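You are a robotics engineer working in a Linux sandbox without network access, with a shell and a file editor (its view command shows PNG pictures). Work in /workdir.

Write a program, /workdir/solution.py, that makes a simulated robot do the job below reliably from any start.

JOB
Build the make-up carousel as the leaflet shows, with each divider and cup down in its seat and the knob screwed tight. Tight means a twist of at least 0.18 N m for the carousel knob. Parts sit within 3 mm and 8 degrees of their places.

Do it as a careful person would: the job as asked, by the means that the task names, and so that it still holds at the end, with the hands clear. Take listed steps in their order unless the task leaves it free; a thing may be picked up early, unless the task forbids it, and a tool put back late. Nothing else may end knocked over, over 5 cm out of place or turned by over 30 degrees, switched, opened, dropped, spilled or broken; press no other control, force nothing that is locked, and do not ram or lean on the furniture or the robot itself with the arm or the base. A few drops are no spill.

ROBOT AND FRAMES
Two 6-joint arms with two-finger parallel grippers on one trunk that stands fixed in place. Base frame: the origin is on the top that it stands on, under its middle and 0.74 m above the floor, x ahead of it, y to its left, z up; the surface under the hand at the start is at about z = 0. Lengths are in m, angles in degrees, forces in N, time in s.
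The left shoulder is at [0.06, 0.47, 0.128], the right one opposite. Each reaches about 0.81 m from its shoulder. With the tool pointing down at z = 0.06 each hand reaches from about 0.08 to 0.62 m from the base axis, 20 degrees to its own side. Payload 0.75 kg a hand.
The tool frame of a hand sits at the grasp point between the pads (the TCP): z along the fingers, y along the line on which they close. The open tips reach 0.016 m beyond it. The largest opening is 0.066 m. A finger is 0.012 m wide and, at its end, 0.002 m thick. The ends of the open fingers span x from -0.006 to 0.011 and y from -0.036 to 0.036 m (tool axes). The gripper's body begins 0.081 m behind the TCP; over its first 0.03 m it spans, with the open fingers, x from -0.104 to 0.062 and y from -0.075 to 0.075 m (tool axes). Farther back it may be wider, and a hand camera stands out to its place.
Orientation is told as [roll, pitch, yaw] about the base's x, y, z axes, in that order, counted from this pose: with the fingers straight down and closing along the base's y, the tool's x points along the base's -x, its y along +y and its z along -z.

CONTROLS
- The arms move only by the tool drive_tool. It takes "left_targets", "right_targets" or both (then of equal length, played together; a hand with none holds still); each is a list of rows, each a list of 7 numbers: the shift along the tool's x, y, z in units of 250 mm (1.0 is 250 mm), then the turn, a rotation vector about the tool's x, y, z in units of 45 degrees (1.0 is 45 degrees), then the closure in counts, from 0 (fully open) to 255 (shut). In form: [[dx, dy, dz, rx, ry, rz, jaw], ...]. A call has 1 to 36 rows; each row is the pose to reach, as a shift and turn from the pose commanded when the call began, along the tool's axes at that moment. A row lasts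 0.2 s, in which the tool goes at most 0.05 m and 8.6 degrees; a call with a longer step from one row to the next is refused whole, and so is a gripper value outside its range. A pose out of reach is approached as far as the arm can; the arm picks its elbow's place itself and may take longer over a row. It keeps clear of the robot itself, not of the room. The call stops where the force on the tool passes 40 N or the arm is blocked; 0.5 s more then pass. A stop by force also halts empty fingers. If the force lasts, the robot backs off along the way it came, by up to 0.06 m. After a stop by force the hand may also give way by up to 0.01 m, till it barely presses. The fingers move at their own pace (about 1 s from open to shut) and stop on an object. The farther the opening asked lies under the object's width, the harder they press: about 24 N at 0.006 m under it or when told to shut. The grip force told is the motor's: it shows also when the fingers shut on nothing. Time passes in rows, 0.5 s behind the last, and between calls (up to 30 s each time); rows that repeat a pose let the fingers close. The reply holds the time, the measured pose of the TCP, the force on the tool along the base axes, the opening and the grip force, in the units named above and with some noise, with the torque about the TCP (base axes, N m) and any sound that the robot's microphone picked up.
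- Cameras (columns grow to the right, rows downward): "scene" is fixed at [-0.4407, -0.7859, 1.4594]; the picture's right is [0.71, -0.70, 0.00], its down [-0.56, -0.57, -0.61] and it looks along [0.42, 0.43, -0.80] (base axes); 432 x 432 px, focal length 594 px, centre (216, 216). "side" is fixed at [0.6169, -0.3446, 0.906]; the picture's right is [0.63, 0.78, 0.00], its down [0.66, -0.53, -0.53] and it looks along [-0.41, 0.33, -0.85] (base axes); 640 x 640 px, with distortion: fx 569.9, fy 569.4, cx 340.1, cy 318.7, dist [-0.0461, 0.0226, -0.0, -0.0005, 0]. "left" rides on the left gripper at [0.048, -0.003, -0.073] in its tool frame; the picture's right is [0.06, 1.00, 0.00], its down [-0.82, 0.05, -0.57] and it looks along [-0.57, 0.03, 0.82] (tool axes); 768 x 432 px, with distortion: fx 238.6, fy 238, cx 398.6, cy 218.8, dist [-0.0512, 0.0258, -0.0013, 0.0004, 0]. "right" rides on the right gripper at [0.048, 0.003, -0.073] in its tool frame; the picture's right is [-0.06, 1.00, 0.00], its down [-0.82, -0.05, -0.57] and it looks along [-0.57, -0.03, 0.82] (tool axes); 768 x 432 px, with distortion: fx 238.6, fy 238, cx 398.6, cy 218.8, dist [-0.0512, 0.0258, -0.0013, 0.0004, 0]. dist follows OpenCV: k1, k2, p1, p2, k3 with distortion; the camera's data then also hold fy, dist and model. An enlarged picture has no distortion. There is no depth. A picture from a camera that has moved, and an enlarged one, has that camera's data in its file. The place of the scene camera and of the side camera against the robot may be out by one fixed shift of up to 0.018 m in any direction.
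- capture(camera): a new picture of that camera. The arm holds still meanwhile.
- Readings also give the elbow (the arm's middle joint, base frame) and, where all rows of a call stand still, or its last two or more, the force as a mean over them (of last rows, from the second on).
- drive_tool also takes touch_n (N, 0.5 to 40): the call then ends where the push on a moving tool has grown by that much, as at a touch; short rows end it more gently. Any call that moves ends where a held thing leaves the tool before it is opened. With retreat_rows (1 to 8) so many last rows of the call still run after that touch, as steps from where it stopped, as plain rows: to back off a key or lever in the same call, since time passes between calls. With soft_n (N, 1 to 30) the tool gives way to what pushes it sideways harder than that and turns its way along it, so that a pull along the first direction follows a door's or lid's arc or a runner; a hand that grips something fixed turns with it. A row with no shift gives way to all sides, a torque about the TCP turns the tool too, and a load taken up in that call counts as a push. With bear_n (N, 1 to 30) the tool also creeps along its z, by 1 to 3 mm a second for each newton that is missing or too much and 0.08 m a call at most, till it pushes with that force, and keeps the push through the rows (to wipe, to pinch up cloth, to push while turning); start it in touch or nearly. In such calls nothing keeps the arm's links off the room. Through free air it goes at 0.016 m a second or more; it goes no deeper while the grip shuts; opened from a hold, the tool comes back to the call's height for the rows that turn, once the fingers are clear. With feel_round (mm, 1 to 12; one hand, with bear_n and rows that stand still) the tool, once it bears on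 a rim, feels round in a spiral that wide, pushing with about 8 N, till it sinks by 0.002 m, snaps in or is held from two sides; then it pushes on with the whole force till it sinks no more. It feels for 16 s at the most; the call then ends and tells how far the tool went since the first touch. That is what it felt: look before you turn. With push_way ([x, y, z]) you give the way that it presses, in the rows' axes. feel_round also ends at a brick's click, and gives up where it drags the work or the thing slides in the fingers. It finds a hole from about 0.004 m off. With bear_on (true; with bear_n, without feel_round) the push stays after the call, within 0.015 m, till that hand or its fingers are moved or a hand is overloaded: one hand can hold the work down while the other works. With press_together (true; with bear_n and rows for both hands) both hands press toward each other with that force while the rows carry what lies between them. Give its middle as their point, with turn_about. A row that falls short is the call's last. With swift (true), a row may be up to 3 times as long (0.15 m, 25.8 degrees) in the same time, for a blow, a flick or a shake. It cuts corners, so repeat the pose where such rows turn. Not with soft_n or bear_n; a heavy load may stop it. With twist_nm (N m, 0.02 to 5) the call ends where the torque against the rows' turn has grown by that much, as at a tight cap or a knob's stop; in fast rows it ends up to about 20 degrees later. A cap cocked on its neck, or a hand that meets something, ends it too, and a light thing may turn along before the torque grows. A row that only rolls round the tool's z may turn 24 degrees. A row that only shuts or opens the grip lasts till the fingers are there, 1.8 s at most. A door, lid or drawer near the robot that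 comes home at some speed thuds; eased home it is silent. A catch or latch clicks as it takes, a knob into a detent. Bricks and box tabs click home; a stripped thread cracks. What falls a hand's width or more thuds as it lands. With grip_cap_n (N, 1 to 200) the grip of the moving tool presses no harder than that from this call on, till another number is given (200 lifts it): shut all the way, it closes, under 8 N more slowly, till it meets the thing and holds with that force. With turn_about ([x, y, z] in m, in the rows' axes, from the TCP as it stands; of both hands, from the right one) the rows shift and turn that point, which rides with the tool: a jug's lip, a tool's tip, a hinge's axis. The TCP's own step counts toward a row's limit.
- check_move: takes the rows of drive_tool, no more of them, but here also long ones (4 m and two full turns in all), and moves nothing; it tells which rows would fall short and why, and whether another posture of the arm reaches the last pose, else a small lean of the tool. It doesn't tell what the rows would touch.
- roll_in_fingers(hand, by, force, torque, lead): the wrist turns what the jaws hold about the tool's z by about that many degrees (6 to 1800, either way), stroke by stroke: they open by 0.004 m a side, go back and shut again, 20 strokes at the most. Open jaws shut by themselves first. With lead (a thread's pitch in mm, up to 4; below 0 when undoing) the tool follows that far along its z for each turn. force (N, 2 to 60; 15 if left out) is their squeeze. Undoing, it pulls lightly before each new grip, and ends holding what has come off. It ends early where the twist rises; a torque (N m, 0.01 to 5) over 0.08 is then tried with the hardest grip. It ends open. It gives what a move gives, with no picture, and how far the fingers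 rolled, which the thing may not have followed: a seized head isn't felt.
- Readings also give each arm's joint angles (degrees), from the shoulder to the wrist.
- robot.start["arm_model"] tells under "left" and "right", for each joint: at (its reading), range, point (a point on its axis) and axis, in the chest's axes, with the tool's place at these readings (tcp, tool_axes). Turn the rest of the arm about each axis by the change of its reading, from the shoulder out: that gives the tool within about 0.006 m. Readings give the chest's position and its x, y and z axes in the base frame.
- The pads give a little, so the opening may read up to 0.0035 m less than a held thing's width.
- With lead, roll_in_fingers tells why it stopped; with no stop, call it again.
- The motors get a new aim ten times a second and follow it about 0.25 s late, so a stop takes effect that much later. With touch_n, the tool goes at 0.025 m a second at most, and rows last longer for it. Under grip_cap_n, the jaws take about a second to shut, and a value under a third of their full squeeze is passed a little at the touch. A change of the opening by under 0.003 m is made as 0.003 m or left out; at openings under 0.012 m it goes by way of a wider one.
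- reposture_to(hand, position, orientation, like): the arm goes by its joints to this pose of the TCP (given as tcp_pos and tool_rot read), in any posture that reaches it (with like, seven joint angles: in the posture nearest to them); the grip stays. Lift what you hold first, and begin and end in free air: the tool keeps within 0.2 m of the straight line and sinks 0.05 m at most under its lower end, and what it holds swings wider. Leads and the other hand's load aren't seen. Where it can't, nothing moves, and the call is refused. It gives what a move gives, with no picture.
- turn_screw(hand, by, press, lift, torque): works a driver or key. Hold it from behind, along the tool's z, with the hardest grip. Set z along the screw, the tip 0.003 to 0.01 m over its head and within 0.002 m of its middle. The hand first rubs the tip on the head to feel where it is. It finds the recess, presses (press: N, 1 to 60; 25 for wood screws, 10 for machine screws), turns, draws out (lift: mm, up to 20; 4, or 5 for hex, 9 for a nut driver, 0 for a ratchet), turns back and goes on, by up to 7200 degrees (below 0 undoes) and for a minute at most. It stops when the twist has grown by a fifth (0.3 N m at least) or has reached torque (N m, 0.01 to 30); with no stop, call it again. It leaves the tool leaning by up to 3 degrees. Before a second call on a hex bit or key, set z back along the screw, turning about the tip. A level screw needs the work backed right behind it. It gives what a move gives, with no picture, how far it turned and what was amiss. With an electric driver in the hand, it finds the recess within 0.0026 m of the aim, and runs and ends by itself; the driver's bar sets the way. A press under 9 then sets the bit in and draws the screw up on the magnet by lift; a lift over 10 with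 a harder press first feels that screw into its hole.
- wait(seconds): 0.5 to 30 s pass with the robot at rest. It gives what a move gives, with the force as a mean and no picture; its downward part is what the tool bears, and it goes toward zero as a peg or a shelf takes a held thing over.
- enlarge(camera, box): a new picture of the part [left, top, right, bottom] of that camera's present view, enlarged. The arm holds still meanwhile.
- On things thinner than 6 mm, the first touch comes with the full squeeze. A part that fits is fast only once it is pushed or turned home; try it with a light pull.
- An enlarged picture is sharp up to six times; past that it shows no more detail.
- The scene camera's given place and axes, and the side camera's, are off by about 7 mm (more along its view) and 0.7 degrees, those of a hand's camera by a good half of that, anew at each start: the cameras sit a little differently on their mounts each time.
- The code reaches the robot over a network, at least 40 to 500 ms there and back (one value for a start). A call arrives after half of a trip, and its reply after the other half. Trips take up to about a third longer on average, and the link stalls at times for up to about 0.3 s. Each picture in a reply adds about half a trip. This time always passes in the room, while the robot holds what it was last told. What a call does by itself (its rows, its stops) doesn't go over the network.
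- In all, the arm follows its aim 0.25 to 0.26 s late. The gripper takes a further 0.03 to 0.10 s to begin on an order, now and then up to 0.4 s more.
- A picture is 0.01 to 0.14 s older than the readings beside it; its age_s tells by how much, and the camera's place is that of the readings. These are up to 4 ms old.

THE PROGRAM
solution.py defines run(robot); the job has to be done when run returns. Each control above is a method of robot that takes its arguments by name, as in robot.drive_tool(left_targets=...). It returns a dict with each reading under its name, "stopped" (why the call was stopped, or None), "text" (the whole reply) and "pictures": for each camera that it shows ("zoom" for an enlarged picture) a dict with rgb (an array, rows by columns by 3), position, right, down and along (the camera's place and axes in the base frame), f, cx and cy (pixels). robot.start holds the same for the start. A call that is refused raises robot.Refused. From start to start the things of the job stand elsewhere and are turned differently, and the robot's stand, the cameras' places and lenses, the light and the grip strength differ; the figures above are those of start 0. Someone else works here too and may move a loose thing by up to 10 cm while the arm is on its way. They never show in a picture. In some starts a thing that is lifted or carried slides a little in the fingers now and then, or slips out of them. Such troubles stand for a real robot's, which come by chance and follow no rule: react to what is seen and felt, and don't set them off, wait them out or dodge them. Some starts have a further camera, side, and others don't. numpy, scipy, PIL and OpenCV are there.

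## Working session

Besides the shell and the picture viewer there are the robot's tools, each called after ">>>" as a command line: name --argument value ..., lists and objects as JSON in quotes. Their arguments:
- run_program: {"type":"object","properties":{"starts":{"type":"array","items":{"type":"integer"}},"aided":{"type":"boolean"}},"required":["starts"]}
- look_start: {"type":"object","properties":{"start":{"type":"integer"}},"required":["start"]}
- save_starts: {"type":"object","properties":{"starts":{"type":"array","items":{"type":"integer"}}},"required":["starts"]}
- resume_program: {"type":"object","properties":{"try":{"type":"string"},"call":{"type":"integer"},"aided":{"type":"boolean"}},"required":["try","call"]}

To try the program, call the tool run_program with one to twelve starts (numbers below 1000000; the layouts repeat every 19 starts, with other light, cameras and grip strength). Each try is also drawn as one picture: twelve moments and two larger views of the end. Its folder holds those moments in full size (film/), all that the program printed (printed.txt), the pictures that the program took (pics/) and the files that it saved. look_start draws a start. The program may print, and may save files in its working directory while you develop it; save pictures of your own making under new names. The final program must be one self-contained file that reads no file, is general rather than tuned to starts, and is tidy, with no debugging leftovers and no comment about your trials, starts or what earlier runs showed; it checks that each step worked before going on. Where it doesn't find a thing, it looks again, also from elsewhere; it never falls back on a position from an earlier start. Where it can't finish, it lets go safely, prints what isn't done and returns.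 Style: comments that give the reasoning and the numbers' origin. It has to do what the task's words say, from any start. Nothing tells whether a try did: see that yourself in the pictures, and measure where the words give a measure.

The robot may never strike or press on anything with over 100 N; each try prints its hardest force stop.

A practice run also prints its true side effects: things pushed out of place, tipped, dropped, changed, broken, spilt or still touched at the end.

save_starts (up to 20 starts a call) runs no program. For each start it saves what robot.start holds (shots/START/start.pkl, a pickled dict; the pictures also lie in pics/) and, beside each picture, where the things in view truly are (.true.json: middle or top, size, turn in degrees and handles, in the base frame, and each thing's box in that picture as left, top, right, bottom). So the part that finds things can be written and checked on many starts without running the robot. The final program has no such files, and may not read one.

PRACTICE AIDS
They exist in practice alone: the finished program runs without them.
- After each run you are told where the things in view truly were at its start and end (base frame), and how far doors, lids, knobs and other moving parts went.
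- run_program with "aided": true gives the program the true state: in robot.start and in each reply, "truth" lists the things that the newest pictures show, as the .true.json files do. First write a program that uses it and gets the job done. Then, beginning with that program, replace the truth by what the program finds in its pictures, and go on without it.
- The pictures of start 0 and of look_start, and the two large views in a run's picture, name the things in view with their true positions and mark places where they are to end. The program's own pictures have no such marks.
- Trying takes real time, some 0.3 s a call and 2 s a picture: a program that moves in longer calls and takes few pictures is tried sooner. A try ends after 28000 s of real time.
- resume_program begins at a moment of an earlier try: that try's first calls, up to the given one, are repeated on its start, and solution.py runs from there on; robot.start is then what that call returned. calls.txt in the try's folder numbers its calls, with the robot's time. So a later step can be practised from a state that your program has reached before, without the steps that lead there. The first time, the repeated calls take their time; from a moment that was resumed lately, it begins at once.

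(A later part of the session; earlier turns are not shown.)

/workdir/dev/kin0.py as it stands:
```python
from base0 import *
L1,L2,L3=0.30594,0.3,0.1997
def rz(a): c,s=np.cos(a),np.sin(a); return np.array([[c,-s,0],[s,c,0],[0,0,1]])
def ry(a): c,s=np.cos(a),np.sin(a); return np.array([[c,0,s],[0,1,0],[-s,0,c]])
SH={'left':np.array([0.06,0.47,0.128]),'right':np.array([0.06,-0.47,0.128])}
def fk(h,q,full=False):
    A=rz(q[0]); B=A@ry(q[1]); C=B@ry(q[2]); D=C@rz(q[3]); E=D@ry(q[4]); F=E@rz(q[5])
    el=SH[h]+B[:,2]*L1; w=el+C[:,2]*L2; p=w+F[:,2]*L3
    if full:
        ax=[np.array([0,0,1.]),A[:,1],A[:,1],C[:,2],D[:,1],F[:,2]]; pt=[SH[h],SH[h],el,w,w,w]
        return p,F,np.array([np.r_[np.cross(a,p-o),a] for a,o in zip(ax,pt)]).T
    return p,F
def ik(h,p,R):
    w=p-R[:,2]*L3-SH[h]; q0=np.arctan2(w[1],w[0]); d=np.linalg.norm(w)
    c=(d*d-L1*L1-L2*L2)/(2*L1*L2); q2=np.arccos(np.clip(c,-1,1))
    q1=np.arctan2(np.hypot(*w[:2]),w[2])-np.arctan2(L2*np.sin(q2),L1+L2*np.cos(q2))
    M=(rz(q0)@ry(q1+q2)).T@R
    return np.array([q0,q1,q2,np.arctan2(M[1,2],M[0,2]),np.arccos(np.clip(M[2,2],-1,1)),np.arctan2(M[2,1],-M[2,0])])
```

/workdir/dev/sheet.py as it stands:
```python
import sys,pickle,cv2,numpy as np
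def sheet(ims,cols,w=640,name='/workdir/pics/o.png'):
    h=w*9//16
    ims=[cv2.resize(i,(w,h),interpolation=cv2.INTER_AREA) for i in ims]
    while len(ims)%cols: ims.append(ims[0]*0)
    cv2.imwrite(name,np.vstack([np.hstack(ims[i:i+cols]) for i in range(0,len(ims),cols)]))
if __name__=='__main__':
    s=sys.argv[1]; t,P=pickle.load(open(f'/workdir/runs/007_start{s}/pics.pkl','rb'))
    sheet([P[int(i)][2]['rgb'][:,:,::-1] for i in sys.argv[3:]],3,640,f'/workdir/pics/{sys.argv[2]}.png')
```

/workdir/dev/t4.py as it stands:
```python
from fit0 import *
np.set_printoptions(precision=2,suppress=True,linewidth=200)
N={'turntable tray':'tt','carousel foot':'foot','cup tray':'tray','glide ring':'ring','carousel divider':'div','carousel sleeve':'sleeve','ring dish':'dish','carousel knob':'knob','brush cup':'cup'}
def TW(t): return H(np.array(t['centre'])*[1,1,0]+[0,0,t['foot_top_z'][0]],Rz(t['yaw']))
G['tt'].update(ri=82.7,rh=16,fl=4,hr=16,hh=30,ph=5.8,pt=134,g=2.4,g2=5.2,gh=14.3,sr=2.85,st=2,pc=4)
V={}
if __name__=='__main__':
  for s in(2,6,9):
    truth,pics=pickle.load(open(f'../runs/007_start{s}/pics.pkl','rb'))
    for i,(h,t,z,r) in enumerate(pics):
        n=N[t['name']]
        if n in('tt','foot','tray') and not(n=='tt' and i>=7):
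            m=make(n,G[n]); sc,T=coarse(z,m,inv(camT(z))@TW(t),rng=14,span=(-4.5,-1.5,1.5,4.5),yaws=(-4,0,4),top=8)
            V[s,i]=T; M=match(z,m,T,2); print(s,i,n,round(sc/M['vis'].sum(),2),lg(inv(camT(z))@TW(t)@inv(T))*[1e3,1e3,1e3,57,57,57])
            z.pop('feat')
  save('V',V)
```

```bash
mkdir -p /workdir/src; cd /workdir/src
cat > 1_geom.py <<'E'
import itertools

import cv2
import numpy as np
from numpy.linalg import inv, norm
from scipy.spatial import ConvexHull
from scipy.spatial.transform import Rotation

# ---------------------------------------------------------------------------
# Poses (4 x 4 matrices, lengths in mm) and the arm's kinematics
# ---------------------------------------------------------------------------

DEG = np.pi / 180


def pose(position=(0, 0, 0), rotation=np.eye(3)):
    T = np.eye(4)
    T[:3, :3], T[:3, 3] = rotation, position
    return T


def shift(x=0.0, y=0.0, z=0.0):
    return pose((x, y, z))


def turn(axis, angle):
    """A turn by `angle` radians about the axis 'x', 'y' or 'z'."""
    i, j = {'x': (1, 2), 'y': (2, 0), 'z': (0, 1)}[axis]
    T = np.eye(4)
    T[i, i] = T[j, j] = np.cos(angle)
    T[j, i], T[i, j] = np.sin(angle), -np.sin(angle)
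    return T


def from_vector(v):
    """The pose for a shift v[:3] and a rotation vector v[3:]."""
    return pose(v[:3], cv2.Rodrigues(np.array(v[3:], float))[0])


def to_vector(T):
    return np.r_[T[:3, 3], Rotation.from_matrix(T[:3, :3]).as_rotvec()]


def apply(T, points):
    return np.asarray(points) @ T[:3, :3].T + T[:3, 3]


def adjoint(T):
    """Carries a small motion (shift, turn) from T's own axes to the outer frame."""
    x, y, z = T[:3, 3]
    A = np.zeros((6, 6))
    A[:3, :3] = A[3:, 3:] = T[:3, :3]
    A[:3, 3:] = np.array([[0, -z, y], [z, 0, -x], [-y, x, 0]]) @ T[:3, :3]
    return A


def lean(T):
    """The angle between T's z axis and the z axis of the outer frame."""
    return np.arccos(np.clip(T[2, 2], -1, 1))


def bearing(vector):
    return np.arctan2(vector[1], vector[0])


def spread(xy, z, tilt, yaw):
    """Standard deviations of a pose in its own axes, from mm and degrees."""
    return np.array([xy, xy, z, tilt * DEG, tilt * DEG, yaw * DEG])


FINGERS_DOWN = np.diag([-1.0, 1, -1, 1])
# From arm_model: the shoulders, and the lengths of upper arm, forearm and wrist to TCP.
SHOULDER = {'left': np.array([60.0, 470, 128]), 'right': np.array([60.0, -470, 128])}
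UPPER_ARM, FOREARM, HAND_LENGTH = 305.94, 300.0, 199.7


def forward(side, q):
    """The tool's pose for joint angles q, and the frame of each joint."""
    T, frames = pose(SHOULDER[side]), []
    for axis, angle, length in zip('zyyzyz', q, (0, 0, UPPER_ARM, FOREARM, 0, 0)):
        T = T @ shift(z=length) @ turn(axis, angle)
        frames.append(T)
    return T @ shift(z=HAND_LENGTH), frames


def inverse(side, T):
    """Joint angles, elbow up, for the tool pose T. Out of reach, the elbow is straight."""
    wrist = T[:3, 3] - T[:3, 2] * HAND_LENGTH - SHOULDER[side]
    cosine = (wrist @ wrist - UPPER_ARM**2 - FOREARM**2) / (2 * UPPER_ARM * FOREARM)
    waist, elbow = bearing(wrist), np.arccos(np.clip(cosine, -1, 1))
    shoulder = (np.arctan2(norm(wrist[:2]), wrist[2])
                - np.arctan2(FOREARM * np.sin(elbow), UPPER_ARM + FOREARM * np.cos(elbow)))
    M = (turn('z', waist) @ turn('y', shoulder + elbow)).T[:3, :3] @ T[:3, :3]
    return np.array([waist, shoulder, elbow, np.arctan2(M[1, 2], M[0, 2]),
                     np.arccos(np.clip(M[2, 2], -1, 1)), np.arctan2(M[2, 1], -M[2, 0])])

E
cat > 2_shapes.py <<'E'

# ---------------------------------------------------------------------------
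# Shapes of the parts and of the hand
# ---------------------------------------------------------------------------

class Shape:
    """A part as sampled edges, to match with pictures, and solids, which hide what is behind.

    Its origin is the middle of its underside and z is its axis. Where an edge borders a narrow
    top face, `dark` points to the darker side: that tells apart two edges 2 mm from each other.
    """

    def __init__(self, colour, radius, height, symmetry):
        self.colour, self.radius, self.height = colour, radius, height
        self.symmetry = symmetry  # equal positions in one turn about z; 0 for a round part
        self.middle = np.array([0, 0, height / 2])
        self.reach = np.hypot(radius, height / 2)
        self.edges = np.zeros((0, 3, 3))  # per sample: point, tangent, dark
        self.barrels, self.solids = [], []

    def add(self, points, tangents, dark):
        samples = np.stack(np.broadcast_arrays(points, tangents, dark), 1)
        self.edges = np.concatenate([self.edges, samples])

    def circle(self, radius, z, dark=0, at=(0, 0)):
        count = int(14 * np.sqrt(radius))
        angle = np.linspace(0, 2 * np.pi, count, endpoint=False)
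        out = np.c_[np.cos(angle), np.sin(angle), np.zeros(count)]
        self.add(out * radius + [*at, z], np.cross([0, 0, 1], out), out * dark)

    def line(self, a, b, dark=(0, 0, 0), copies=1):
        """A straight edge, with copies evenly spaced round z."""
        a, b = np.array(a, float), np.array(b, float)
        points = np.linspace(a, b, int(2.4 * np.sqrt(norm(b - a))))
        for k in range(copies):
            R = turn('z', 2 * np.pi * k / copies)[:3, :3]
            self.add(points @ R.T, R @ (b - a) / norm(b - a), R @ dark)

    def square(self, half, z, dark=0):
        """The straight stretches of a square with rounded corners."""
        self.line((half, -0.75 * half, z), (half, 0.75 * half, z), (dark, 0, 0), copies=4)

    def tube(self, radius, low, high, bore=0, at=(0, 0), outline=False):
        self.solids.append((through_disc, np.array(at), radius, bore, low, high))
        if outline:
            self.barrels.append((radius, low + 1.5, high - 1.5))

    def block(self, half, low, high, bore=0, at=(0, 0)):
        self.solids.append((through_rectangle, np.array(at), np.array(half), bore, low, high))

    def samples(self, eye):
        """The edge samples that the part itself leaves visible from `eye`."""
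        found = [self.edges]
        for radius, low, high in self.barrels:
            graze = np.arccos(radius / max(radius, norm(eye[:2])))
            for angle in bearing(eye) + np.array([graze, -graze]):
                side = np.zeros((int(2.4 * np.sqrt(high - low)), 3, 3))
                side[:, 0, :2] = radius * np.cos(angle), radius * np.sin(angle)
                side[:, 0, 2], side[:, 1, 2] = np.linspace(low, high, len(side)), 1
                found.append(side)
        found = np.concatenate(found)
        return found[~self.hides(found[:, 0], eye)]

    def hides(self, points, eye, grow=-0.25):
        """Which points lie behind a solid. Solids shrink a little so as not to hide their edges."""
        rays = eye - points
        rays[abs(rays) < 1e-6] = 1e-6
        hidden = np.zeros(len(points), bool)
        for through, at, outer, bore, low, high in self.solids:
            flat = points[:, :2] - at, rays[:, :2]
            enter, leave = through(*flat, outer + grow)
            ends = (np.array([[low - grow], [high + grow]]) - points[:, 2]) / rays[:, 2]
            enter = np.maximum(np.maximum(enter, ends.min(0)), 0)
            leave = np.minimum(np.minimum(leave, ends.max(0)), 1)
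            hit = enter < leave
            if bore:
                bore_enter, bore_leave = through(*flat, bore - grow)
                hit &= (bore_enter > enter) | (bore_leave < leave)
            hidden |= hit
        return hidden


def through_disc(start, ray, radius):
    """Where along each ray it enters and leaves a disc round the origin."""
    a, b = (ray * ray).sum(1), (start * ray).sum(1)
    root = np.sqrt(np.maximum(b * b - a * ((start * start).sum(1) - radius**2), 0))
    return (-b - root) / a, (-b + root) / a


def through_rectangle(start, ray, half):
    a, b = (-half - start) / ray, (half - start) / ray
    return np.minimum(a, b).max(1), np.maximum(a, b).min(1)


class Convex:
    """The convex hull of some corners, as the planes of its faces."""

    def __init__(self, corners):
        self.corners = np.array(corners, float)
        self.planes = np.unique(ConvexHull(self.corners).equations.round(4), axis=0)

    def heights(self, points):
        return points @ self.planes[:, :3].T + self.planes[:, 3]

    def distance(self, points):
        """Never more than the true distance; below zero inside."""
        return self.heights(points).max(1)

    def hides(self, points, eye, grow):
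        start, end = self.heights(points) - grow, self.heights(eye) - grow
        with np.errstate(divide='ignore', invalid='ignore'):
            crossing = start / (start - end)
        enter = np.where(start > 0, np.where(end > 0, 2, crossing), 0).max(1)
        return enter < np.where((start <= 0) & (end > 0), crossing, 1).min(1)


def box(x, y, z):
    return Convex(list(itertools.product(x, y, z)))


# The hand in its tool frame, within the envelope of the robot's description, as pictures show it.
TIP = 16.0
OPEN = 66.0
HAND_BODY = [box((-24, 24), (-77, 77), (-120, -79)),     # rail
             box((-44, 27), (-26, 26), (-140, -80)),     # housing
             box((-116, -44), (-25, 25), (-136, -82)),   # box on the far side
             box((-32, 32), (-32, 32), (-230, -140))]    # wrist
HAND_CAMERA = box((20, 63), (-12, 12), (-98, -71))
# A finger is a wedge. Each section is z, the ends in x, and its inner and outer face from the pad.
FINGER_SECTIONS = [(TIP, -6.5, 6.5, 0, 3), (-40, -24, 20, 5, 25), (-54, -28, 28, 6, 26),
                   (-80, -24, 24, 6, 26)]
FINGERS = {sign: [Convex([(x, sign * y, z) for z, x0, x1, y0, y1 in pair
                          for x in (x0, x1) for y in (y0, y1)])
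                  for pair in zip(FINGER_SECTIONS, FINGER_SECTIONS[1:])] for sign in (1, -1)}


def finger_bodies(gap):
    """The convex pieces of both fingers, each with its offset in the tool frame."""
    return [(piece, np.array([0, sign * gap / 2, 0])) for sign in (1, -1) for piece in FINGERS[sign]]

E
cat > ../dev/shp.py <<'E'
import sys; sys.path.insert(0,'/workdir/dev')
exec(open('/workdir/src/1_geom.py').read()+open('/workdir/src/2_shapes.py').read())
G=dict(turntable=dict(ri=82.8,rh=16,fl=4,hr=16,hh=30,ph=5.8,pt=133.7,g=2.4,g2=5.3,gh=14,sr=2.8,st=1.9,pc=4,e=5.6),
 foot=dict(h=9,tr=64,sh=3,pr=5,pt=3,pz=48),ring=dict(ch=7,hi=5.6,cz=7.5,ro=21),
 tray=dict(ri=71.8,rh=11.5,fl=3.5,sc=50,so=19.1,si=17,sh=12,ho=11,hi=6.2,e=10.6),
 sleeve=dict(hi=6.2,ch=7.2,cz=33,e=10.6),dish=dict(ri=26,rh=9,ho=11,hi=6.2,fl=3,e=10.6,rb=28),cup=dict(ri=14.4,rb=15,bz=0,fl=2),knob=dict(nr=10,nz=14,uz=17,hz=27,rb=10),divider=dict(hx=31.5,hy=2,top=58))
def make(name,g):
    if name=='turntable':
        s=Shape('pink',85,146,4)
        s.circle(85,g['rh'],1); s.circle(g['ri'],g['rh'],-1); s.circle(85,0); s.circle(g['ri'],g['fl']); s.circle(g['hr'],g['hh'],1)
        s.tube(85,0,g['rh'],g['ri']); s.tube(85,0,g['fl']); s.tube(g['hr'],g['gh'],g['hh'],outline=True)
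        for sg in(1,-1):
            s.line((19,sg*g['g'],g['gh']),(79,sg*g['g'],g['gh']),(0,-sg,0),4); s.line((19,sg*g['g2'],g['gh']),(79,sg*g['g2'],g['gh']),(0,sg,0),4)
            c=sg*(g['g']+g['g2'])/2; w=(g['g2']-g['g'])/2; s.block((83,w),0,g['gh'],at=(0,c)); s.block((w,83),0,g['gh'],at=(c,0))
        s.line((g['e'],g['e'],34),(g['e'],g['e'],80),copies=4); s.line((g['e'],g['e'],83),(g['e'],g['e'],129),copies=4); s.square(g['pc'],g['pt'],1); s.block((g['e'],g['e']),0,g['pt']-2)
        s.tube(g['sr'],g['pt'],145.5,outline=True); s.circle(g['st'],146)
    if name=='foot':
        s=Shape('cream',68,51,0); s.circle(g['tr'],g['h'],1); s.circle(68,0); s.circle(g['pt'],51); s.tube(g['tr'],0,g['h']); s.tube(68,0,1); s.tube(g['pr'],g['h'],50,outline=True)
    if name=='ring':
        s=Shape('dark',21,9,0); s.circle(21,9); s.circle(g['ro'],0); s.circle(g['ch'],9); s.circle(g['hi'],g['cz']); s.tube(21,0,9,g['ch']); s.tube(21,0,g['cz'],g['hi'])
    if name=='tray':
        s=Shape('pink',74,20,4); s.circle(74,g['rh'],1); s.circle(g['ri'],g['rh'],-1); s.circle(74,0); s.circle(g['ri'],g['fl']); s.tube(74,0,g['rh'],g['ri']); s.tube(74,0,g['fl'])
        for at in itertools.product((g['sc']/2**.5,-g['sc']/2**.5),repeat=2):
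            s.circle(g['so'],g['sh'],1,at); s.circle(g['si'],g['sh'],-1,at); s.tube(g['so'],0,g['sh'],g['si'],at)
        s.square(g['ho'],20,1); s.square(g['hi'],20,-1); s.block((g['ho'],g['ho']),0,20,g['hi'])
    if name=='sleeve':
        s=Shape('cream',15,34,4); s.square(11,34,1); s.square(11,0); s.square(g['hi'],g['cz']); s.square(g['ch'],34); s.block((g['e'],g['e']),0,34,g['ch']); s.block((g['e'],g['e']),0,g['cz'],g['hi']); s.line((g['e'],g['e'],2),(g['e'],g['e'],32),copies=4)
    if name=='dish':
        s=Shape('pink',28,16,4); s.circle(28,g['rh'],1); s.circle(g['ri'],g['rh'],-1); s.circle(g['rb'],0); s.circle(g['ri'],g['fl']); s.tube(28,0,g['rh'],g['ri']); s.tube(28,0,g['fl'])
        s.square(g['ho'],16,1); s.square(g['hi'],16,-1); s.block((g['e'],g['e']),0,16,g['hi']); s.line((g['e'],g['e'],5),(g['e'],g['e'],15),copies=4)
    if name=='cup':
        s=Shape('green',16,46,0); s.circle(16,46,1); s.circle(g['ri'],46,-1); s.circle(16,g['bz']); s.circle(g['ri'],g['fl']); s.tube(16,g['bz'],46,g['ri'],outline=True); s.tube(15,g['bz'],g['fl'])
    if name=='knob':
        s=Shape('gold',15,31,0); s.circle(15,g['hz']); s.circle(15,g['uz']); s.circle(g['rb'],0); s.circle(g['nr'],g['nz']); s.tube(15,g['uz'],g['hz'],outline=True); s.tube(g['nr'],0,g['nz'],outline=True); s.tube(12,g['nz']+1.5,g['hz']+1.5)
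    if name=='divider':
        s=Shape('cream',31.5,58,2); a,b=g['hx'],g['hy']
        for sg in(1,-1):
            s.line((-25,sg*b,g['top']),(25,sg*b,g['top']),(0,sg,0)); s.line((a,sg*b,7),(a,sg*b,51),copies=2)
        s.line((-25,b,0),(25,b,0),copies=2); s.block((a,b),0,58)
    return s
E
cat > 4_vision.py <<'E'

# ---------------------------------------------------------------------------
# Matching a shape's edges with a picture
# ---------------------------------------------------------------------------

# Brightness and two colour differences; the latter count more, as shadows leave them alone.
CHANNELS = np.array([[1 / 3, 1 / 3, 1 / 3], [2, -2, 0], [0, -1.5, 1.5]], np.float32)
CLEAR_EDGE = 0.05  # relative change per pixel of an edge that stands well out of the grain


def camera_pose(picture):
    axes = np.c_[picture['right'], picture['down'], picture['along']]
    return pose(1000 * np.array(picture['position']), Rotation.from_matrix(axes).as_matrix())


class Image:
    """An enlarged picture, which has no distortion. Poses here are in the camera's axes."""

    def __init__(self, picture):
        self.rgb = cv2.GaussianBlur(picture['rgb'].astype(np.float32), (0, 0), 0.7)
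        self.f = picture['f']
        self.centre = np.array([picture['cx'], picture['cy']]) - 0.5
        self.size = np.array(self.rgb.shape[1::-1])

    def project(self, points):
        return self.f * points[..., :2] / np.maximum(points[..., 2:], 1) + self.centre

    def inside(self, pixels, margin=4):
        return ((pixels > margin) & (pixels < self.size - margin)).all(-1)

    def trace(self, samples, T):
        """Each sample's pixel, and the normal of its edge there, pointing to the dark side."""
        points = apply(T, samples[:, 0])
        pixels = self.project(points)
        along, dark = (self.project(points + 0.1 * samples[:, k] @ T[:3, :3].T) - pixels
                       for k in (1, 2))
        normals = along[:, ::-1] * [1, -1] / (norm(along, axis=1)[:, None] + 1e-9)
        return pixels, normals * np.where((normals * dark).sum(1) < 0, -1, 1)[:, None]

    def find_edges(self, samples, T, reach):
        """Per sample: the edge found within `reach` px, its normal, offset and clearness (0..1)."""
        pixels, normals = self.trace(samples, T)
        steps = np.arange(-reach - 1, reach + 1.1, 0.5)
        across = pixels[:, None] + steps[:, None] * normals[:, None]
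        profile = 0
        for k in (-1.5, 0, 1.5):
            at = (across + k * normals[:, None, ::-1] * [1, -1]).astype(np.float32)
            profile += cv2.remap(self.rgb, at, None, cv2.INTER_LINEAR,
                                 borderMode=cv2.BORDER_REPLICATE) / 3
        slope = (profile[:, 2:] - profile[:, :-2]) / (profile.mean(1, keepdims=True) + 12)
        slope, steps = slope @ CHANNELS.T, steps[1:-1]
        slope[samples[:, 2].any(1)[:, None] & (slope[..., 0] > 0), 0] = 0
        strength = norm(slope, axis=2)
        before, here, after = strength[:, :-2], strength[:, 1:-1], strength[:, 2:]
        peaks = here * ((here > before) & (here >= after))
        best = (np.sqrt(peaks) * np.exp(-0.85 * (steps[1:-1] / reach)**2)).argmax(1)
        a, b, c, peak = (v[np.arange(len(best)), best] for v in (before, here, after, peaks))
        offset = steps[best + 1] + 0.25 * (a - c) / np.minimum(a - 2 * b + c, -1e-6) * (peak > 0)
        clear = np.clip((peak / CLEAR_EDGE - 0.25) / 0.75, 0, 1)
        return pixels + offset[:, None] * normals, normals, offset, clear

    def equations(self, points, edges, T, tolerance):
        """The normal equations A x = b for the motion x that lays the points on their edges."""
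        found, normals, _, clear = edges
        seen = apply(T, points)
        miss = ((found - self.project(seen)) * normals).sum(1)
        pull = np.c_[normals, -(normals * seen[:, :2]).sum(1) / seen[:, 2]] * self.f / seen[:, 2:]
        pull = pull @ T[:3, :3]
        J = np.c_[pull, np.cross(points, pull)]
        weighted = J.T * clear / (1 + (miss / tolerance)**2)**2
        return weighted @ J, weighted @ miss

    def fit(self, samples, T, expected, information, reaches):
        """Moves the pose T onto the picture's edges, held weakly to the `expected` pose."""
        for reach in reaches:
            edges = self.find_edges(samples, T, reach)
            for _ in range(3):
                A, b = self.equations(samples[:, 0], edges, T, reach / 2)
                trust = min(1, 3 / reach)**2  # far matches are often the wrong edge
                b = trust * b + information @ to_vector(inv(T) @ expected)
                T = T @ from_vector(np.linalg.solve(trust * A + information, b))
        return T

    def support(self, samples, T):
        """The share of the samples that lie on an edge of the picture."""
        _, _, offset, clear = self.find_edges(samples, T, 3)
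        return np.mean(clear * np.exp(-(offset / 1.3)**2))

E
cat > ../dev/geo.py <<'E'
from shp import *
import pickle
exec(open('/workdir/src/4_vision.py').read())
np.set_printoptions(precision=2,suppress=True,linewidth=200)
from scipy.optimize import least_squares
N={'turntable tray':'turntable','carousel foot':'foot','cup tray':'tray','glide ring':'ring','carousel divider':'divider','carousel sleeve':'sleeve','ring dish':'dish','carousel knob':'knob','brush cup':'cup'}
def TW(t): return pose(np.r_[t['centre'][:2],t['foot_top_z'][0]]*1e3)@turn('z',t['yaw']*DEG)
def rd(r,h): return pose(np.array(r[h+'_tcp_pos'])*1e3,Rotation.from_euler('xyz',r[h+'_tool_rot'],degrees=True).as_matrix())@FINGERS_DOWN
P={s:pickle.load(open(f'/workdir/runs/007_start{s}/pics.pkl','rb'))[1] for s in(2,6,9)}
def vis(im,sh,T):
    S=sh.samples(inv(T)[:3,3]); return S[im.inside(im.project(apply(T,S[:,0])))]
def draw(z,sh,T,sc=2):
    im=Image(z); o=cv2.resize(z['rgb'][:,:,::-1],None,fx=sc,fy=sc,interpolation=cv2.INTER_CUBIC)
    for u in im.project(apply(T,vis(im,sh,T)[:,0])): cv2.circle(o,tuple(np.round(((u+.5)*sc-.5)*16).astype(int)),24,(255,0,0),-1,cv2.LINE_AA,4)
    return o
if __name__=='__main__':
    V,_=pickle.load(open('V2.pkl','rb')); out={}
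    for s in P:
      for n,h in(('turntable','left'),('tray','right')):
        ks=[k for k in V if k[0]==s and N[P[s][k[1]][1]['name']]==n]
        def cam(i,x):
            _,t,z,r=P[s][i]; T=rd(r,h); return forward(h,inverse(h,T)+x[:6])[0]@inv(T)@camera_pose(z)@from_vector(x[6:12])
        def res(x):
            o=[]
            for k in ks:
                v=V[k].copy(); v[:3,3]*=1e3; o.append(to_vector(inv(TW(P[s][k[1]][1]))@cam(k[1],x)@v)/spread(.4,.3,.15,.5))
            return np.r_[np.ravel(o),x[:6]/.05,x[6:9]/3,x[9:]/.008]
        x=least_squares(res,np.zeros(12),x_scale=np.r_[[.01]*6,1,1,1,[.01]*3]).x
        for i,(hh,t,z,r) in enumerate(P[s]):
            if hh!=h or t['tilt']>2: continue
            k=N[t['name']]; sh=make(k,G[k]); im=Image(z); T0=inv(cam(i,x))@TW(t); best=None
            for dx,dy in itertools.product((-2,0,2),repeat=2):
                T=T0@shift(dx,dy); T=im.fit(vis(im,sh,T),T,T0,np.diag(spread(2,.5,.3,1)**-2.),(10,6,4,3,2)); sc=im.support(vis(im,sh,T),T)
                if best is None or sc>best[0]: best=sc,T
            out[s,i]=best[1],T0; 
            if s==2: print(s,i,k,round(best[0],2),to_vector(inv(T0)@best[1])*[1,1,1,57,57,57])
    pickle.dump(out,open('V3.pkl','wb'))
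E
cd ../dev; time python3 geo.py
```

```text
2 0 turntable 0.84 [-0.22 -0.17  2.99 -0.21 -0.4  -0.15]
2 1 turntable 0.91 [-0.27 -0.37 -0.96  0.1  -0.2  -0.54]
2 2 turntable 0.86 [ 0.1  -0.61 -1.57  0.35 -0.51 -0.57]
2 3 turntable 0.85 [-1.18 -1.41 -1.29  0.29  0.13 -0.62]
2 4 turntable 0.9 [-0.5  -0.11  1.6  -0.07 -0.05 -0.52]
2 5 turntable 0.89 [-0.97 -1.02 -1.48  0.06 -0.35 -0.55]
2 6 turntable 0.91 [-1.79 -2.55 -1.46 -0.35 -0.36 -0.59]
2 7 turntable 0.76 [ 0.31 -0.08  0.34 -0.2  -0.42 -0.47]
2 8 turntable 0.76 [-0.27 -1.07  1.69  0.23 -0.1  -0.4 ]
2 9 turntable 0.43 [-0.5   0.83 -0.07 -0.07 -0.07 -0.84]
2 10 ring 0.35 [ 2.78 -2.87 -0.36 -0.05  0.   -0.  ]
2 11 ring 0.25 [ 2.41 -2.51  0.03 -0.01  0.04  0.  ]
2 12 ring 0.33 [ 2.21 -2.73 -0.26 -0.   -0.01 -0.  ]
2 13 ring 0.45 [ 1.82 -3.06 -0.56 -0.11  0.04  0.  ]
2 14 divider 0.8 [-1.36  2.75 -0.37 -0.27 -0.09 -0.31]
2 15 divider 0.81 [ 0.28  1.98 -0.05 -0.19  0.2  -0.47]
2 16 divider 0.79 [-2.15  0.08 -0.36  0.76 -0.2  -0.27]
2 17 divider 0.85 [-3.27 -2.07 -0.4  -0.87  0.01 -0.41]
2 18 foot 0.27 [ 2.78  2.55  0.28 -0.32 -0.08 -0.  ]
2 19 foot 0.28 [-1.38 -2.43  0.65  0.53  0.58  0.01]
2 20 foot 0.28 [-0.02 -2.12  0.16  0.08 -0.12  0.01]
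2 21 foot 0.32 [-2.14 -3.75  0.91  0.22  0.62  0.01]
2 22 foot 0.35 [ 0.44 -3.44  2.14  0.24  1.08 -0.06]
2 23 foot 0.36 [-0.53 -2.52  1.14  0.49 -0.19 -0.03]
2 24 foot 0.38 [ 0.59 -4.51  2.68 -0.64  0.81  0.03]
2 25 tray 0.76 [ 0.12 -0.05  0.08 -0.24 -0.14  0.16]
2 26 tray 0.75 [-0.27 -0.28  0.22 -0.11 -0.17  0.12]
2 27 tray 0.7 [-0.24 -0.12 -0.1  -0.08  0.01  0.23]
2 28 tray 0.68 [-0.29  0.14  0.45 -0.3  -0.18  0.15]
2 29 tray 0.74 [-0.02  0.13  0.46 -0.32 -0.07  0.11]
2 30 tray 0.75 [-0.2   0.24  0.07 -0.36 -0.11  0.01]
2 31 sleeve 0.75 [-2.16  3.49 -0.29  0.19  0.03 -0.17]
2 32 sleeve 0.77 [ 0.85 -0.67  0.64  0.29 -0.1  -0.09]
2 33 sleeve 0.71 [-2.26  2.83 -0.03 -0.04 -0.07 -0.06]
2 34 sleeve 0.77 [ 1.07 -0.72  0.62  0.28  0.    0.07]
2 35 dish 0.8 [-2.93  0.57 -0.62 -0.01 -0.12 -0.11]
2 36 dish 0.82 [-2.87  0.76 -0.45 -0.01 -0.09  0.07]
2 37 dish 0.78 [-2.79  0.07 -0.33  0.06 -0.14  0.32]
2 38 dish 0.81 [-3.6   0.45 -0.82  0.12 -0.14  0.53]
2 39 knob 0.74 [-1.93 -0.57  0.28 -0.14 -0.07 -0.06]
2 40 knob 0.73 [-2.17 -0.43  0.08 -0.11 -0.08 -0.01]
2 41 knob 0.68 [-2.34 -0.63  0.45 -0.01  1.1  -0.06]
2 42 knob 0.88 [-1.92 -0.81  0.21 -0.29  0.09  0.01]
2 43 cup 0.9 [ 2.79  0.55 -1.   -0.48  0.    0.19]
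2 44 cup 0.85 [-1.14  0.02 -0.49 -0.   -0.39  0.17]
2 45 cup 0.9 [-0.03 -0.95 -0.19 -0.1   0.32  0.01]
2 46 cup 0.86 [ 2.05 -0.12 -0.46  0.52  0.52 -0.04]
real	0m15.450s
user	0m15.151s
sys	0m0.372s
```

```bash
cd /workdir/dev; python3 t6.py | head -40; cat > t8.py <<'E'
from geo import *
from sheet import sheet
V=pickle.load(open('V3.pkl','rb'))
ims=[]
for s,i in((2,10),(2,11),(9,12),(2,18),(2,22),(9,20)):
    h,t,z,r=P[s][i]; k=N[t['name']]; ims.append(draw(z,make(k,G[k]),V[s,i][0]))
sheet(ims,2,960)
E
python3 t8.py
```

```text
2 left 0 [-1.97  0.46 -0.52  5.44  1.31 -7.17] [ 1.02 -1.74 -0.19] [0.11 0.78 0.32] [0. 0. 0.] rms [0.24 0.39 0.65 0.22 0.25 0.17]
2 left 1 [-2.1   1.37 -2.46  5.62  1.45 -7.05] [ 1.48 -2.31  0.84] [0.12 0.67 0.23] [-0.13  0.37 -0.54] rms [0.27 0.36 0.3  0.25 0.29 0.15]
[[ 0.22 -0.23  0.59 -0.32  0.21  0.31]
 [ 0.12  0.45 -0.44  0.03 -0.22 -0.08]
 [-0.03  0.2  -0.08  0.18 -0.4  -0.  ]
 [-0.46 -0.21  0.19  0.39 -0.17 -0.21]
 [ 0.27 -0.59 -0.05 -0.32  0.08  0.04]
 [-0.19  0.27 -0.21  0.01 -0.31 -0.06]
 [-0.32 -0.36 -0.08 -0.21 -0.43 -0.06]]
[[-40. -40. 144.   8.  31. -12.]
 [-32.   3.  93.  -6.  74.  34.]
 [-39.  12.  83.   6.  88.  57.]
 [  9.   7. 110. -49.  80. 118.]
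 [ -7. -29. 137. -48.  45.  72.]
 [-36.  12.  83.  -1.  82.  12.]
 [-33.  13.  82.  -4.  89. -39.]]
2 right 0 [ 1.69  0.26 -0.37 -3.65  0.07  0.63] [-2.53  0.68 -4.65] [-0.13 -0.08  0.01] [0. 0. 0.] rms [0.08 0.08 0.27 0.09 0.09 0.05]
2 right 1 [ 1.74  0.61 -1.2  -3.75  0.01  0.61] [-2.81  0.99 -4.74] [-0.14 -0.02  0.07] [-0.08  0.25 -0.18] rms [0.09 0.1  0.13 0.08 0.06 0.04]
[[ 0.16  0.05  0.08 -0.06  0.   -0.03]
 [ 0.   -0.18 -0.17  0.05  0.11 -0.02]
 [-0.06  0.05 -0.12  0.13  0.08  0.05]
 [ 0.08  0.03 -0.09 -0.08  0.07  0.05]
 [-0.05 -0.07  0.21 -0.01 -0.02 -0.04]
 [-0.11  0.12  0.06 -0.09 -0.01  0.01]]
[[  37.    5.  110.   -1.   50.    6.]
 [  21.    7.  110.   27.   54.  -76.]
 [  15.   14.  104.   29.   64. -102.]
 [  30.   -7.  129.   17.   27.  -27.]
 [  42.   -1.  119.  -14.   39.   32.]
 [  42.    3.  113.  -14.   45.   36.]]
6 left 0 [ 0.05  0.1  -0.21  0.43  0.95  1.33] [-0.75 -2.18 -2.23] [0.12 0.1  0.11] [0. 0. 0.] rms [0.25 0.08 0.17 0.09 0.11 0.06]
6 left 1 [0.05 0.56 0.37 0.43 0.97 1.39] [-0.84 -1.91 -2.24] [0.17 0.11 0.12] [-0.06 -0.22 -0.42] rms [0.2  0.07 0.17 0.07 0.1  0.04]
[[ 0.08 -0.06  0.12 -0.03 -0.18 -0.05]
 [-0.12  0.03 -0.04  0.05 -0.04  0.  ]
 [ 0.4   0.05 -0.03 -0.02 -0.01  0.09]
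 [-0.15  0.09  0.24 -0.09 -0.1   0.02]
 [ 0.07 -0.06 -0.15  0.06 -0.13 -0.04]
 [-0.18 -0.1  -0.31 -0.14 -0.08 -0.02]
 [-0.18 -0.06  0.08 -0.06 -0.06 -0.01]]
[[-34.  22.  71.  -5.  85.  61.]
```

View /workdir/pics/o.png

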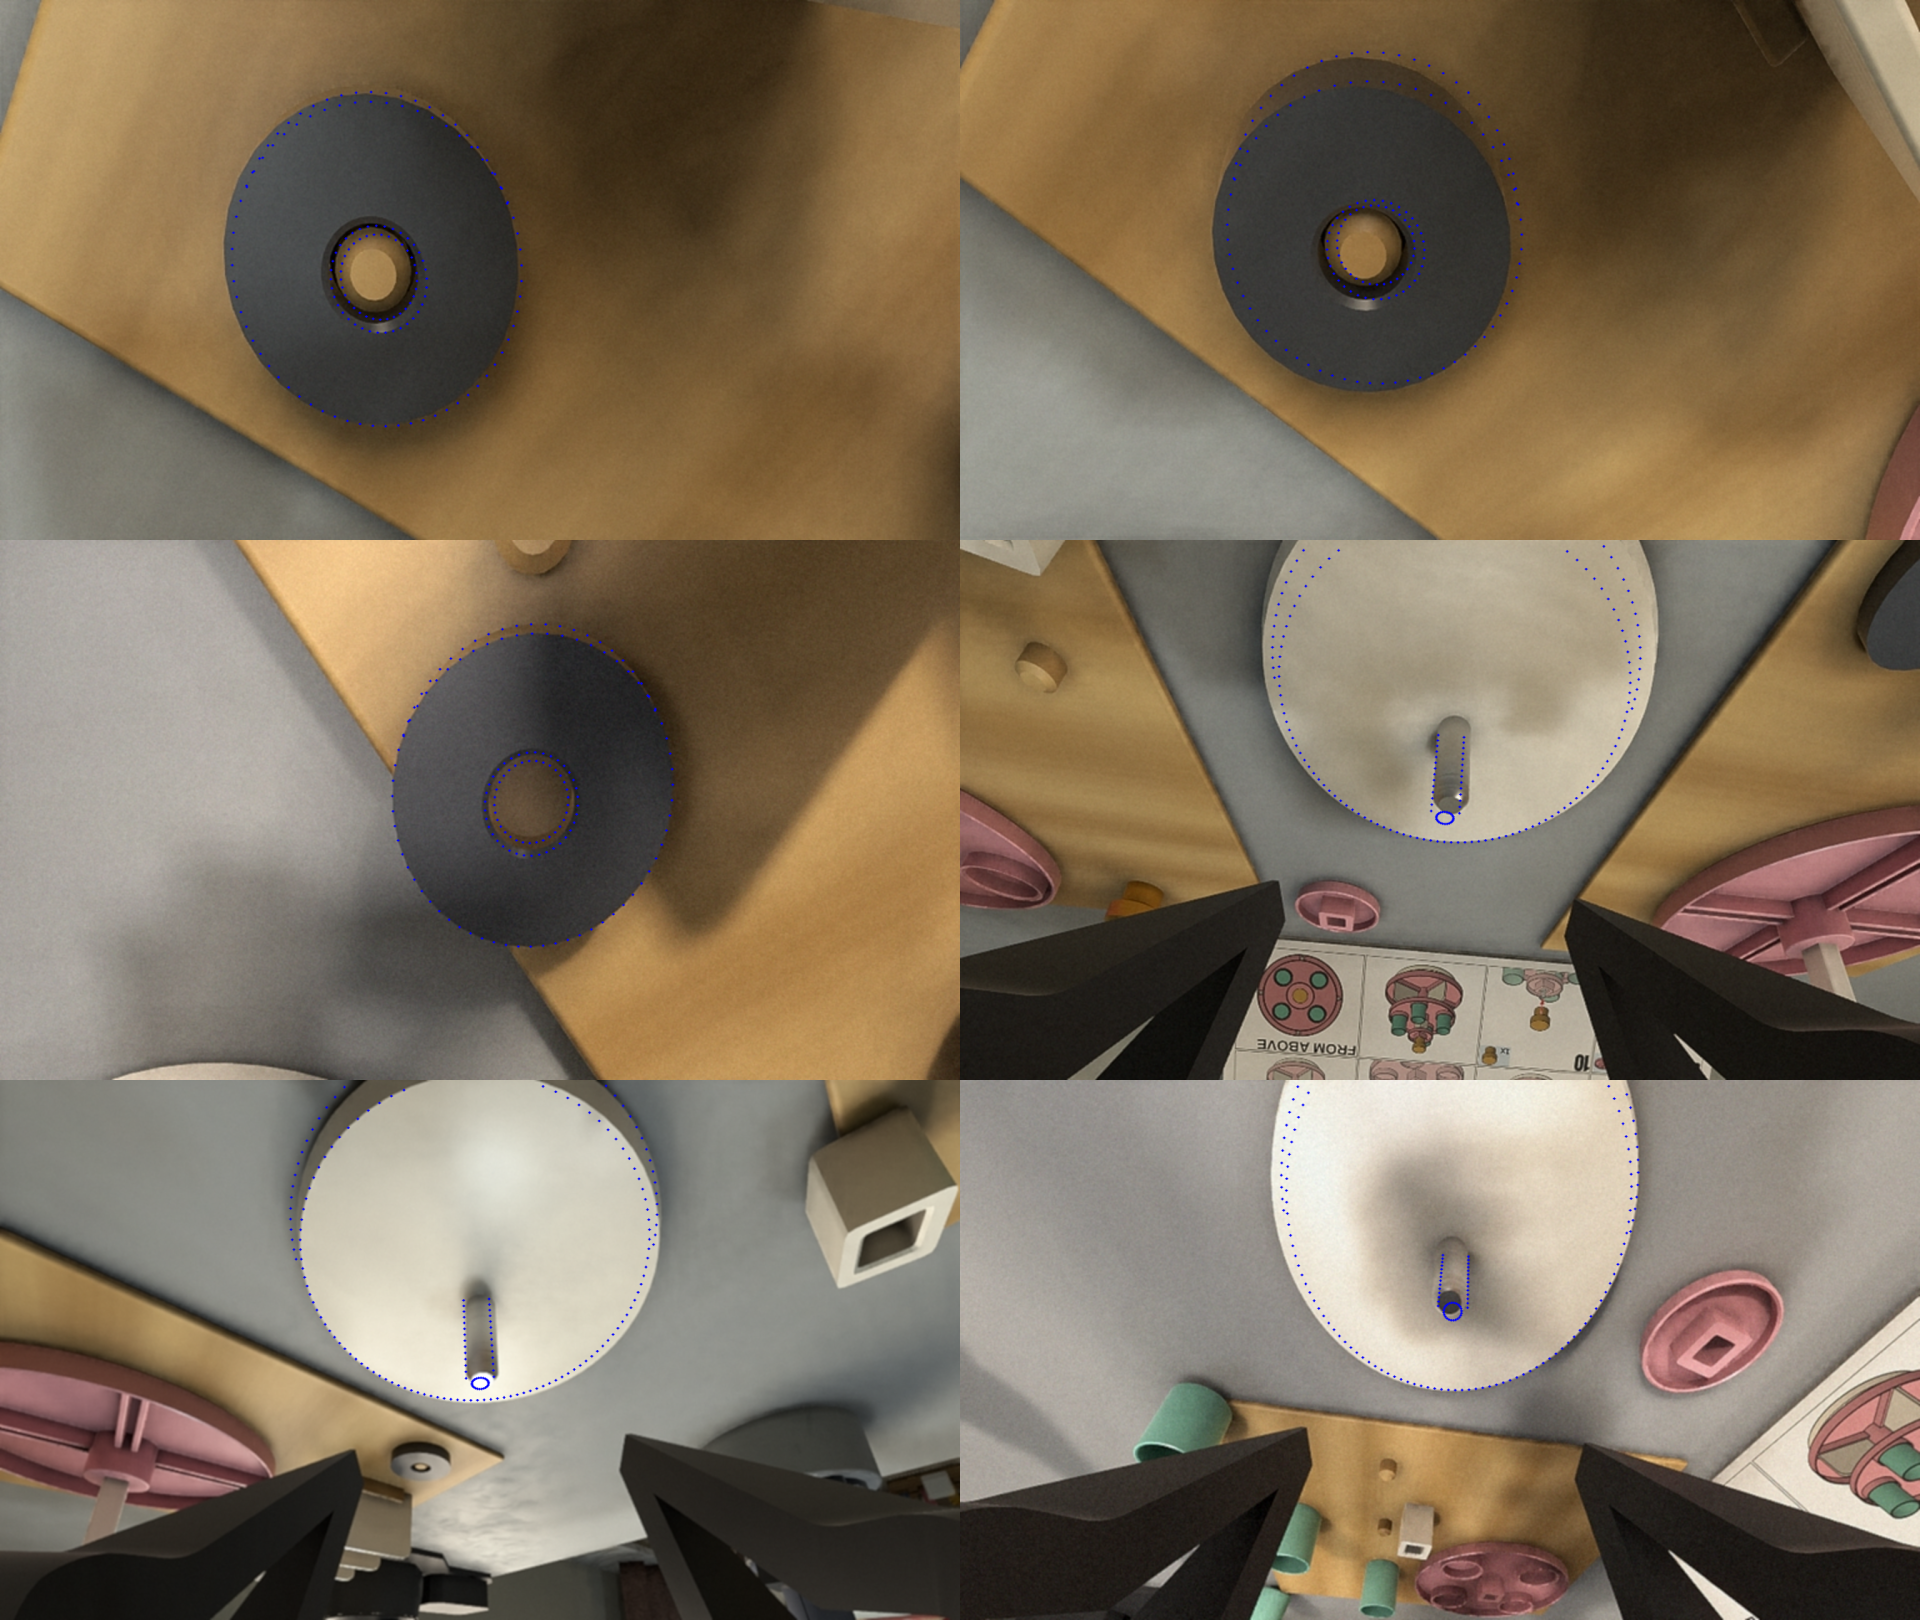

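```bash
cd /workdir/dev; cat > t8.py <<'E'
from geo import *
V,_=pickle.load(open('V2.pkl','rb')); V3=pickle.load(open('V3.pkl','rb'))
for k in list(V)[:7]:
    v=V[k].copy(); v[:3,3]*=1e3
    print(k,to_vector(inv(v)@V3[k][0])*[1,1,1,57,57,57],to_vector(inv(v)@V3[k][1])*[1,1,1,57,57,57], P[k[0]][k[1]][1]['foot_top_z'])
import kin0
q=np.array([.1,.2,1,.3,.8,.5]); print(kin0.fk('left',q)[0]*1e3,forward('left',q)[0][:3,3], inverse('left',forward('left',q)[0]))
E
python3 t8.py
```

```text
(2, 0) [ 0.14  0.2  -0.38  0.01 -0.01  0.02] [ 0.34  0.39 -3.37  0.22  0.38  0.17] [0.006, 0.152]
(2, 1) [ 0.04  0.01 -0.44 -0.04  0.1   0.05] [ 0.3   0.39  0.51 -0.14  0.29  0.58] [0.006, 0.152]
(2, 2) [-0.   -0.08 -0.4  -0.02  0.02  0.01] [-0.1   0.53  1.17 -0.37  0.53  0.59] [0.006, 0.152]
(2, 3) [-0.02 -0.03 -0.2   0.02  0.05  0.05] [ 1.14  1.4   1.09 -0.27 -0.08  0.67] [0.006, 0.152]
(2, 4) [ 0.12  0.1  -0.37 -0.04 -0.02 -0.03] [ 0.62  0.21 -1.97  0.03  0.03  0.49] [0.006, 0.152]
(2, 5) [-0.01 -0.01 -0.46  0.04 -0.04  0.04] [ 0.96  1.02  1.02 -0.02  0.31  0.59] [0.006, 0.152]
(2, 6) [-0.03 -0.   -0.39  0.01  0.04  0.01] [1.74 2.56 1.08 0.35 0.4  0.59] [0.006, 0.152]
[572.84 564.   459.41] [572.84 564.   459.41] [0.1 0.2 1.  0.3 0.8 0.5]
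```

```bash
cd /workdir/dev; cat > t8.py <<'E'
from geo import *
V,_=pickle.load(open('V2.pkl','rb')); s=2;h='left';ks=[(2,i) for i in range(7)]
def cam(i,x):
    _,t,z,r=P[s][i]; T=rd(r,h); return forward(h,inverse(h,T)+x[:6])[0]@inv(T)@camera_pose(z)@from_vector(x[6:12])
def res(x):
    o=[]
    for k in ks:
        v=V[k].copy(); v[:3,3]*=1e3; o.append(to_vector(inv(TW(P[s][k[1]][1]))@cam(k[1],x)@v)/spread(.4,.3,.15,.5))
    return np.r_[np.ravel(o),x[:6]/.05,x[6:9]/3,x[9:]/.008]
r=least_squares(res,np.zeros(12),x_scale=np.r_[[.01]*6,1,1,1,[.01]*3]); print(r.x[:6]/DEG,r.x[6:9],r.x[9:]/DEG,r.cost,r.message); print(res(r.x)[:42].reshape(7,6))
x=np.r_[np.array([-1.97,0.46,-0.52,5.44,1.31,-7.17])*DEG,1.02,-1.74,-.19,np.array([0.11,0.78,0.32])*DEG]; print((res(x)**2).sum()/2); print(res(x)[:42].reshape(7,6))
print([k for k in V if k[0]==2])
E
python3 t8.py
```

```text
[-2.14  0.68 -1.03  5.45  1.36 -7.49] [ 1.87 -2.32  1.81] [0.21 0.82 0.33] 201.81927589523565 `ftol` termination condition is satisfied.
[[-0.91 -0.93 11.24 -1.48 -2.58 -0.34]
 [-0.76 -0.97 -1.72  0.93 -1.95 -1.18]
 [ 0.25 -1.32 -3.9   2.47 -3.54 -1.18]
 [-2.9  -3.46 -3.66  1.83  0.54 -1.35]
 [-1.56 -0.51  6.56 -0.21 -0.21 -0.98]
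 [-2.4  -2.53 -3.41  0.15 -2.05 -1.18]
 [-4.41 -6.36 -3.58 -2.37 -2.68 -1.19]]
544.5741536261489
[[ -7.02  -8.72   4.57  -1.41  -0.71  -0.55]
 [ -6.74  -8.64  -0.6   -0.12  -1.57  -1.52]
 [ -6.26  -9.1   -1.1    0.48  -3.07  -1.52]
 [ -7.79 -10.97  -2.19   1.49  -0.58  -1.44]
 [ -6.63  -9.49   1.94  -0.34   0.32  -1.1 ]
 [ -7.38  -9.31  -1.04  -0.95  -1.63  -1.54]
 [ -7.46 -10.69  -0.86  -3.18  -2.05  -1.54]]
[(2, 0), (2, 1), (2, 2), (2, 3), (2, 4), (2, 5), (2, 6), (2, 18), (2, 19), (2, 20), (2, 21), (2, 22), (2, 23), (2, 24), (2, 25), (2, 26), (2, 27), (2, 28), (2, 29), (2, 30)]
```

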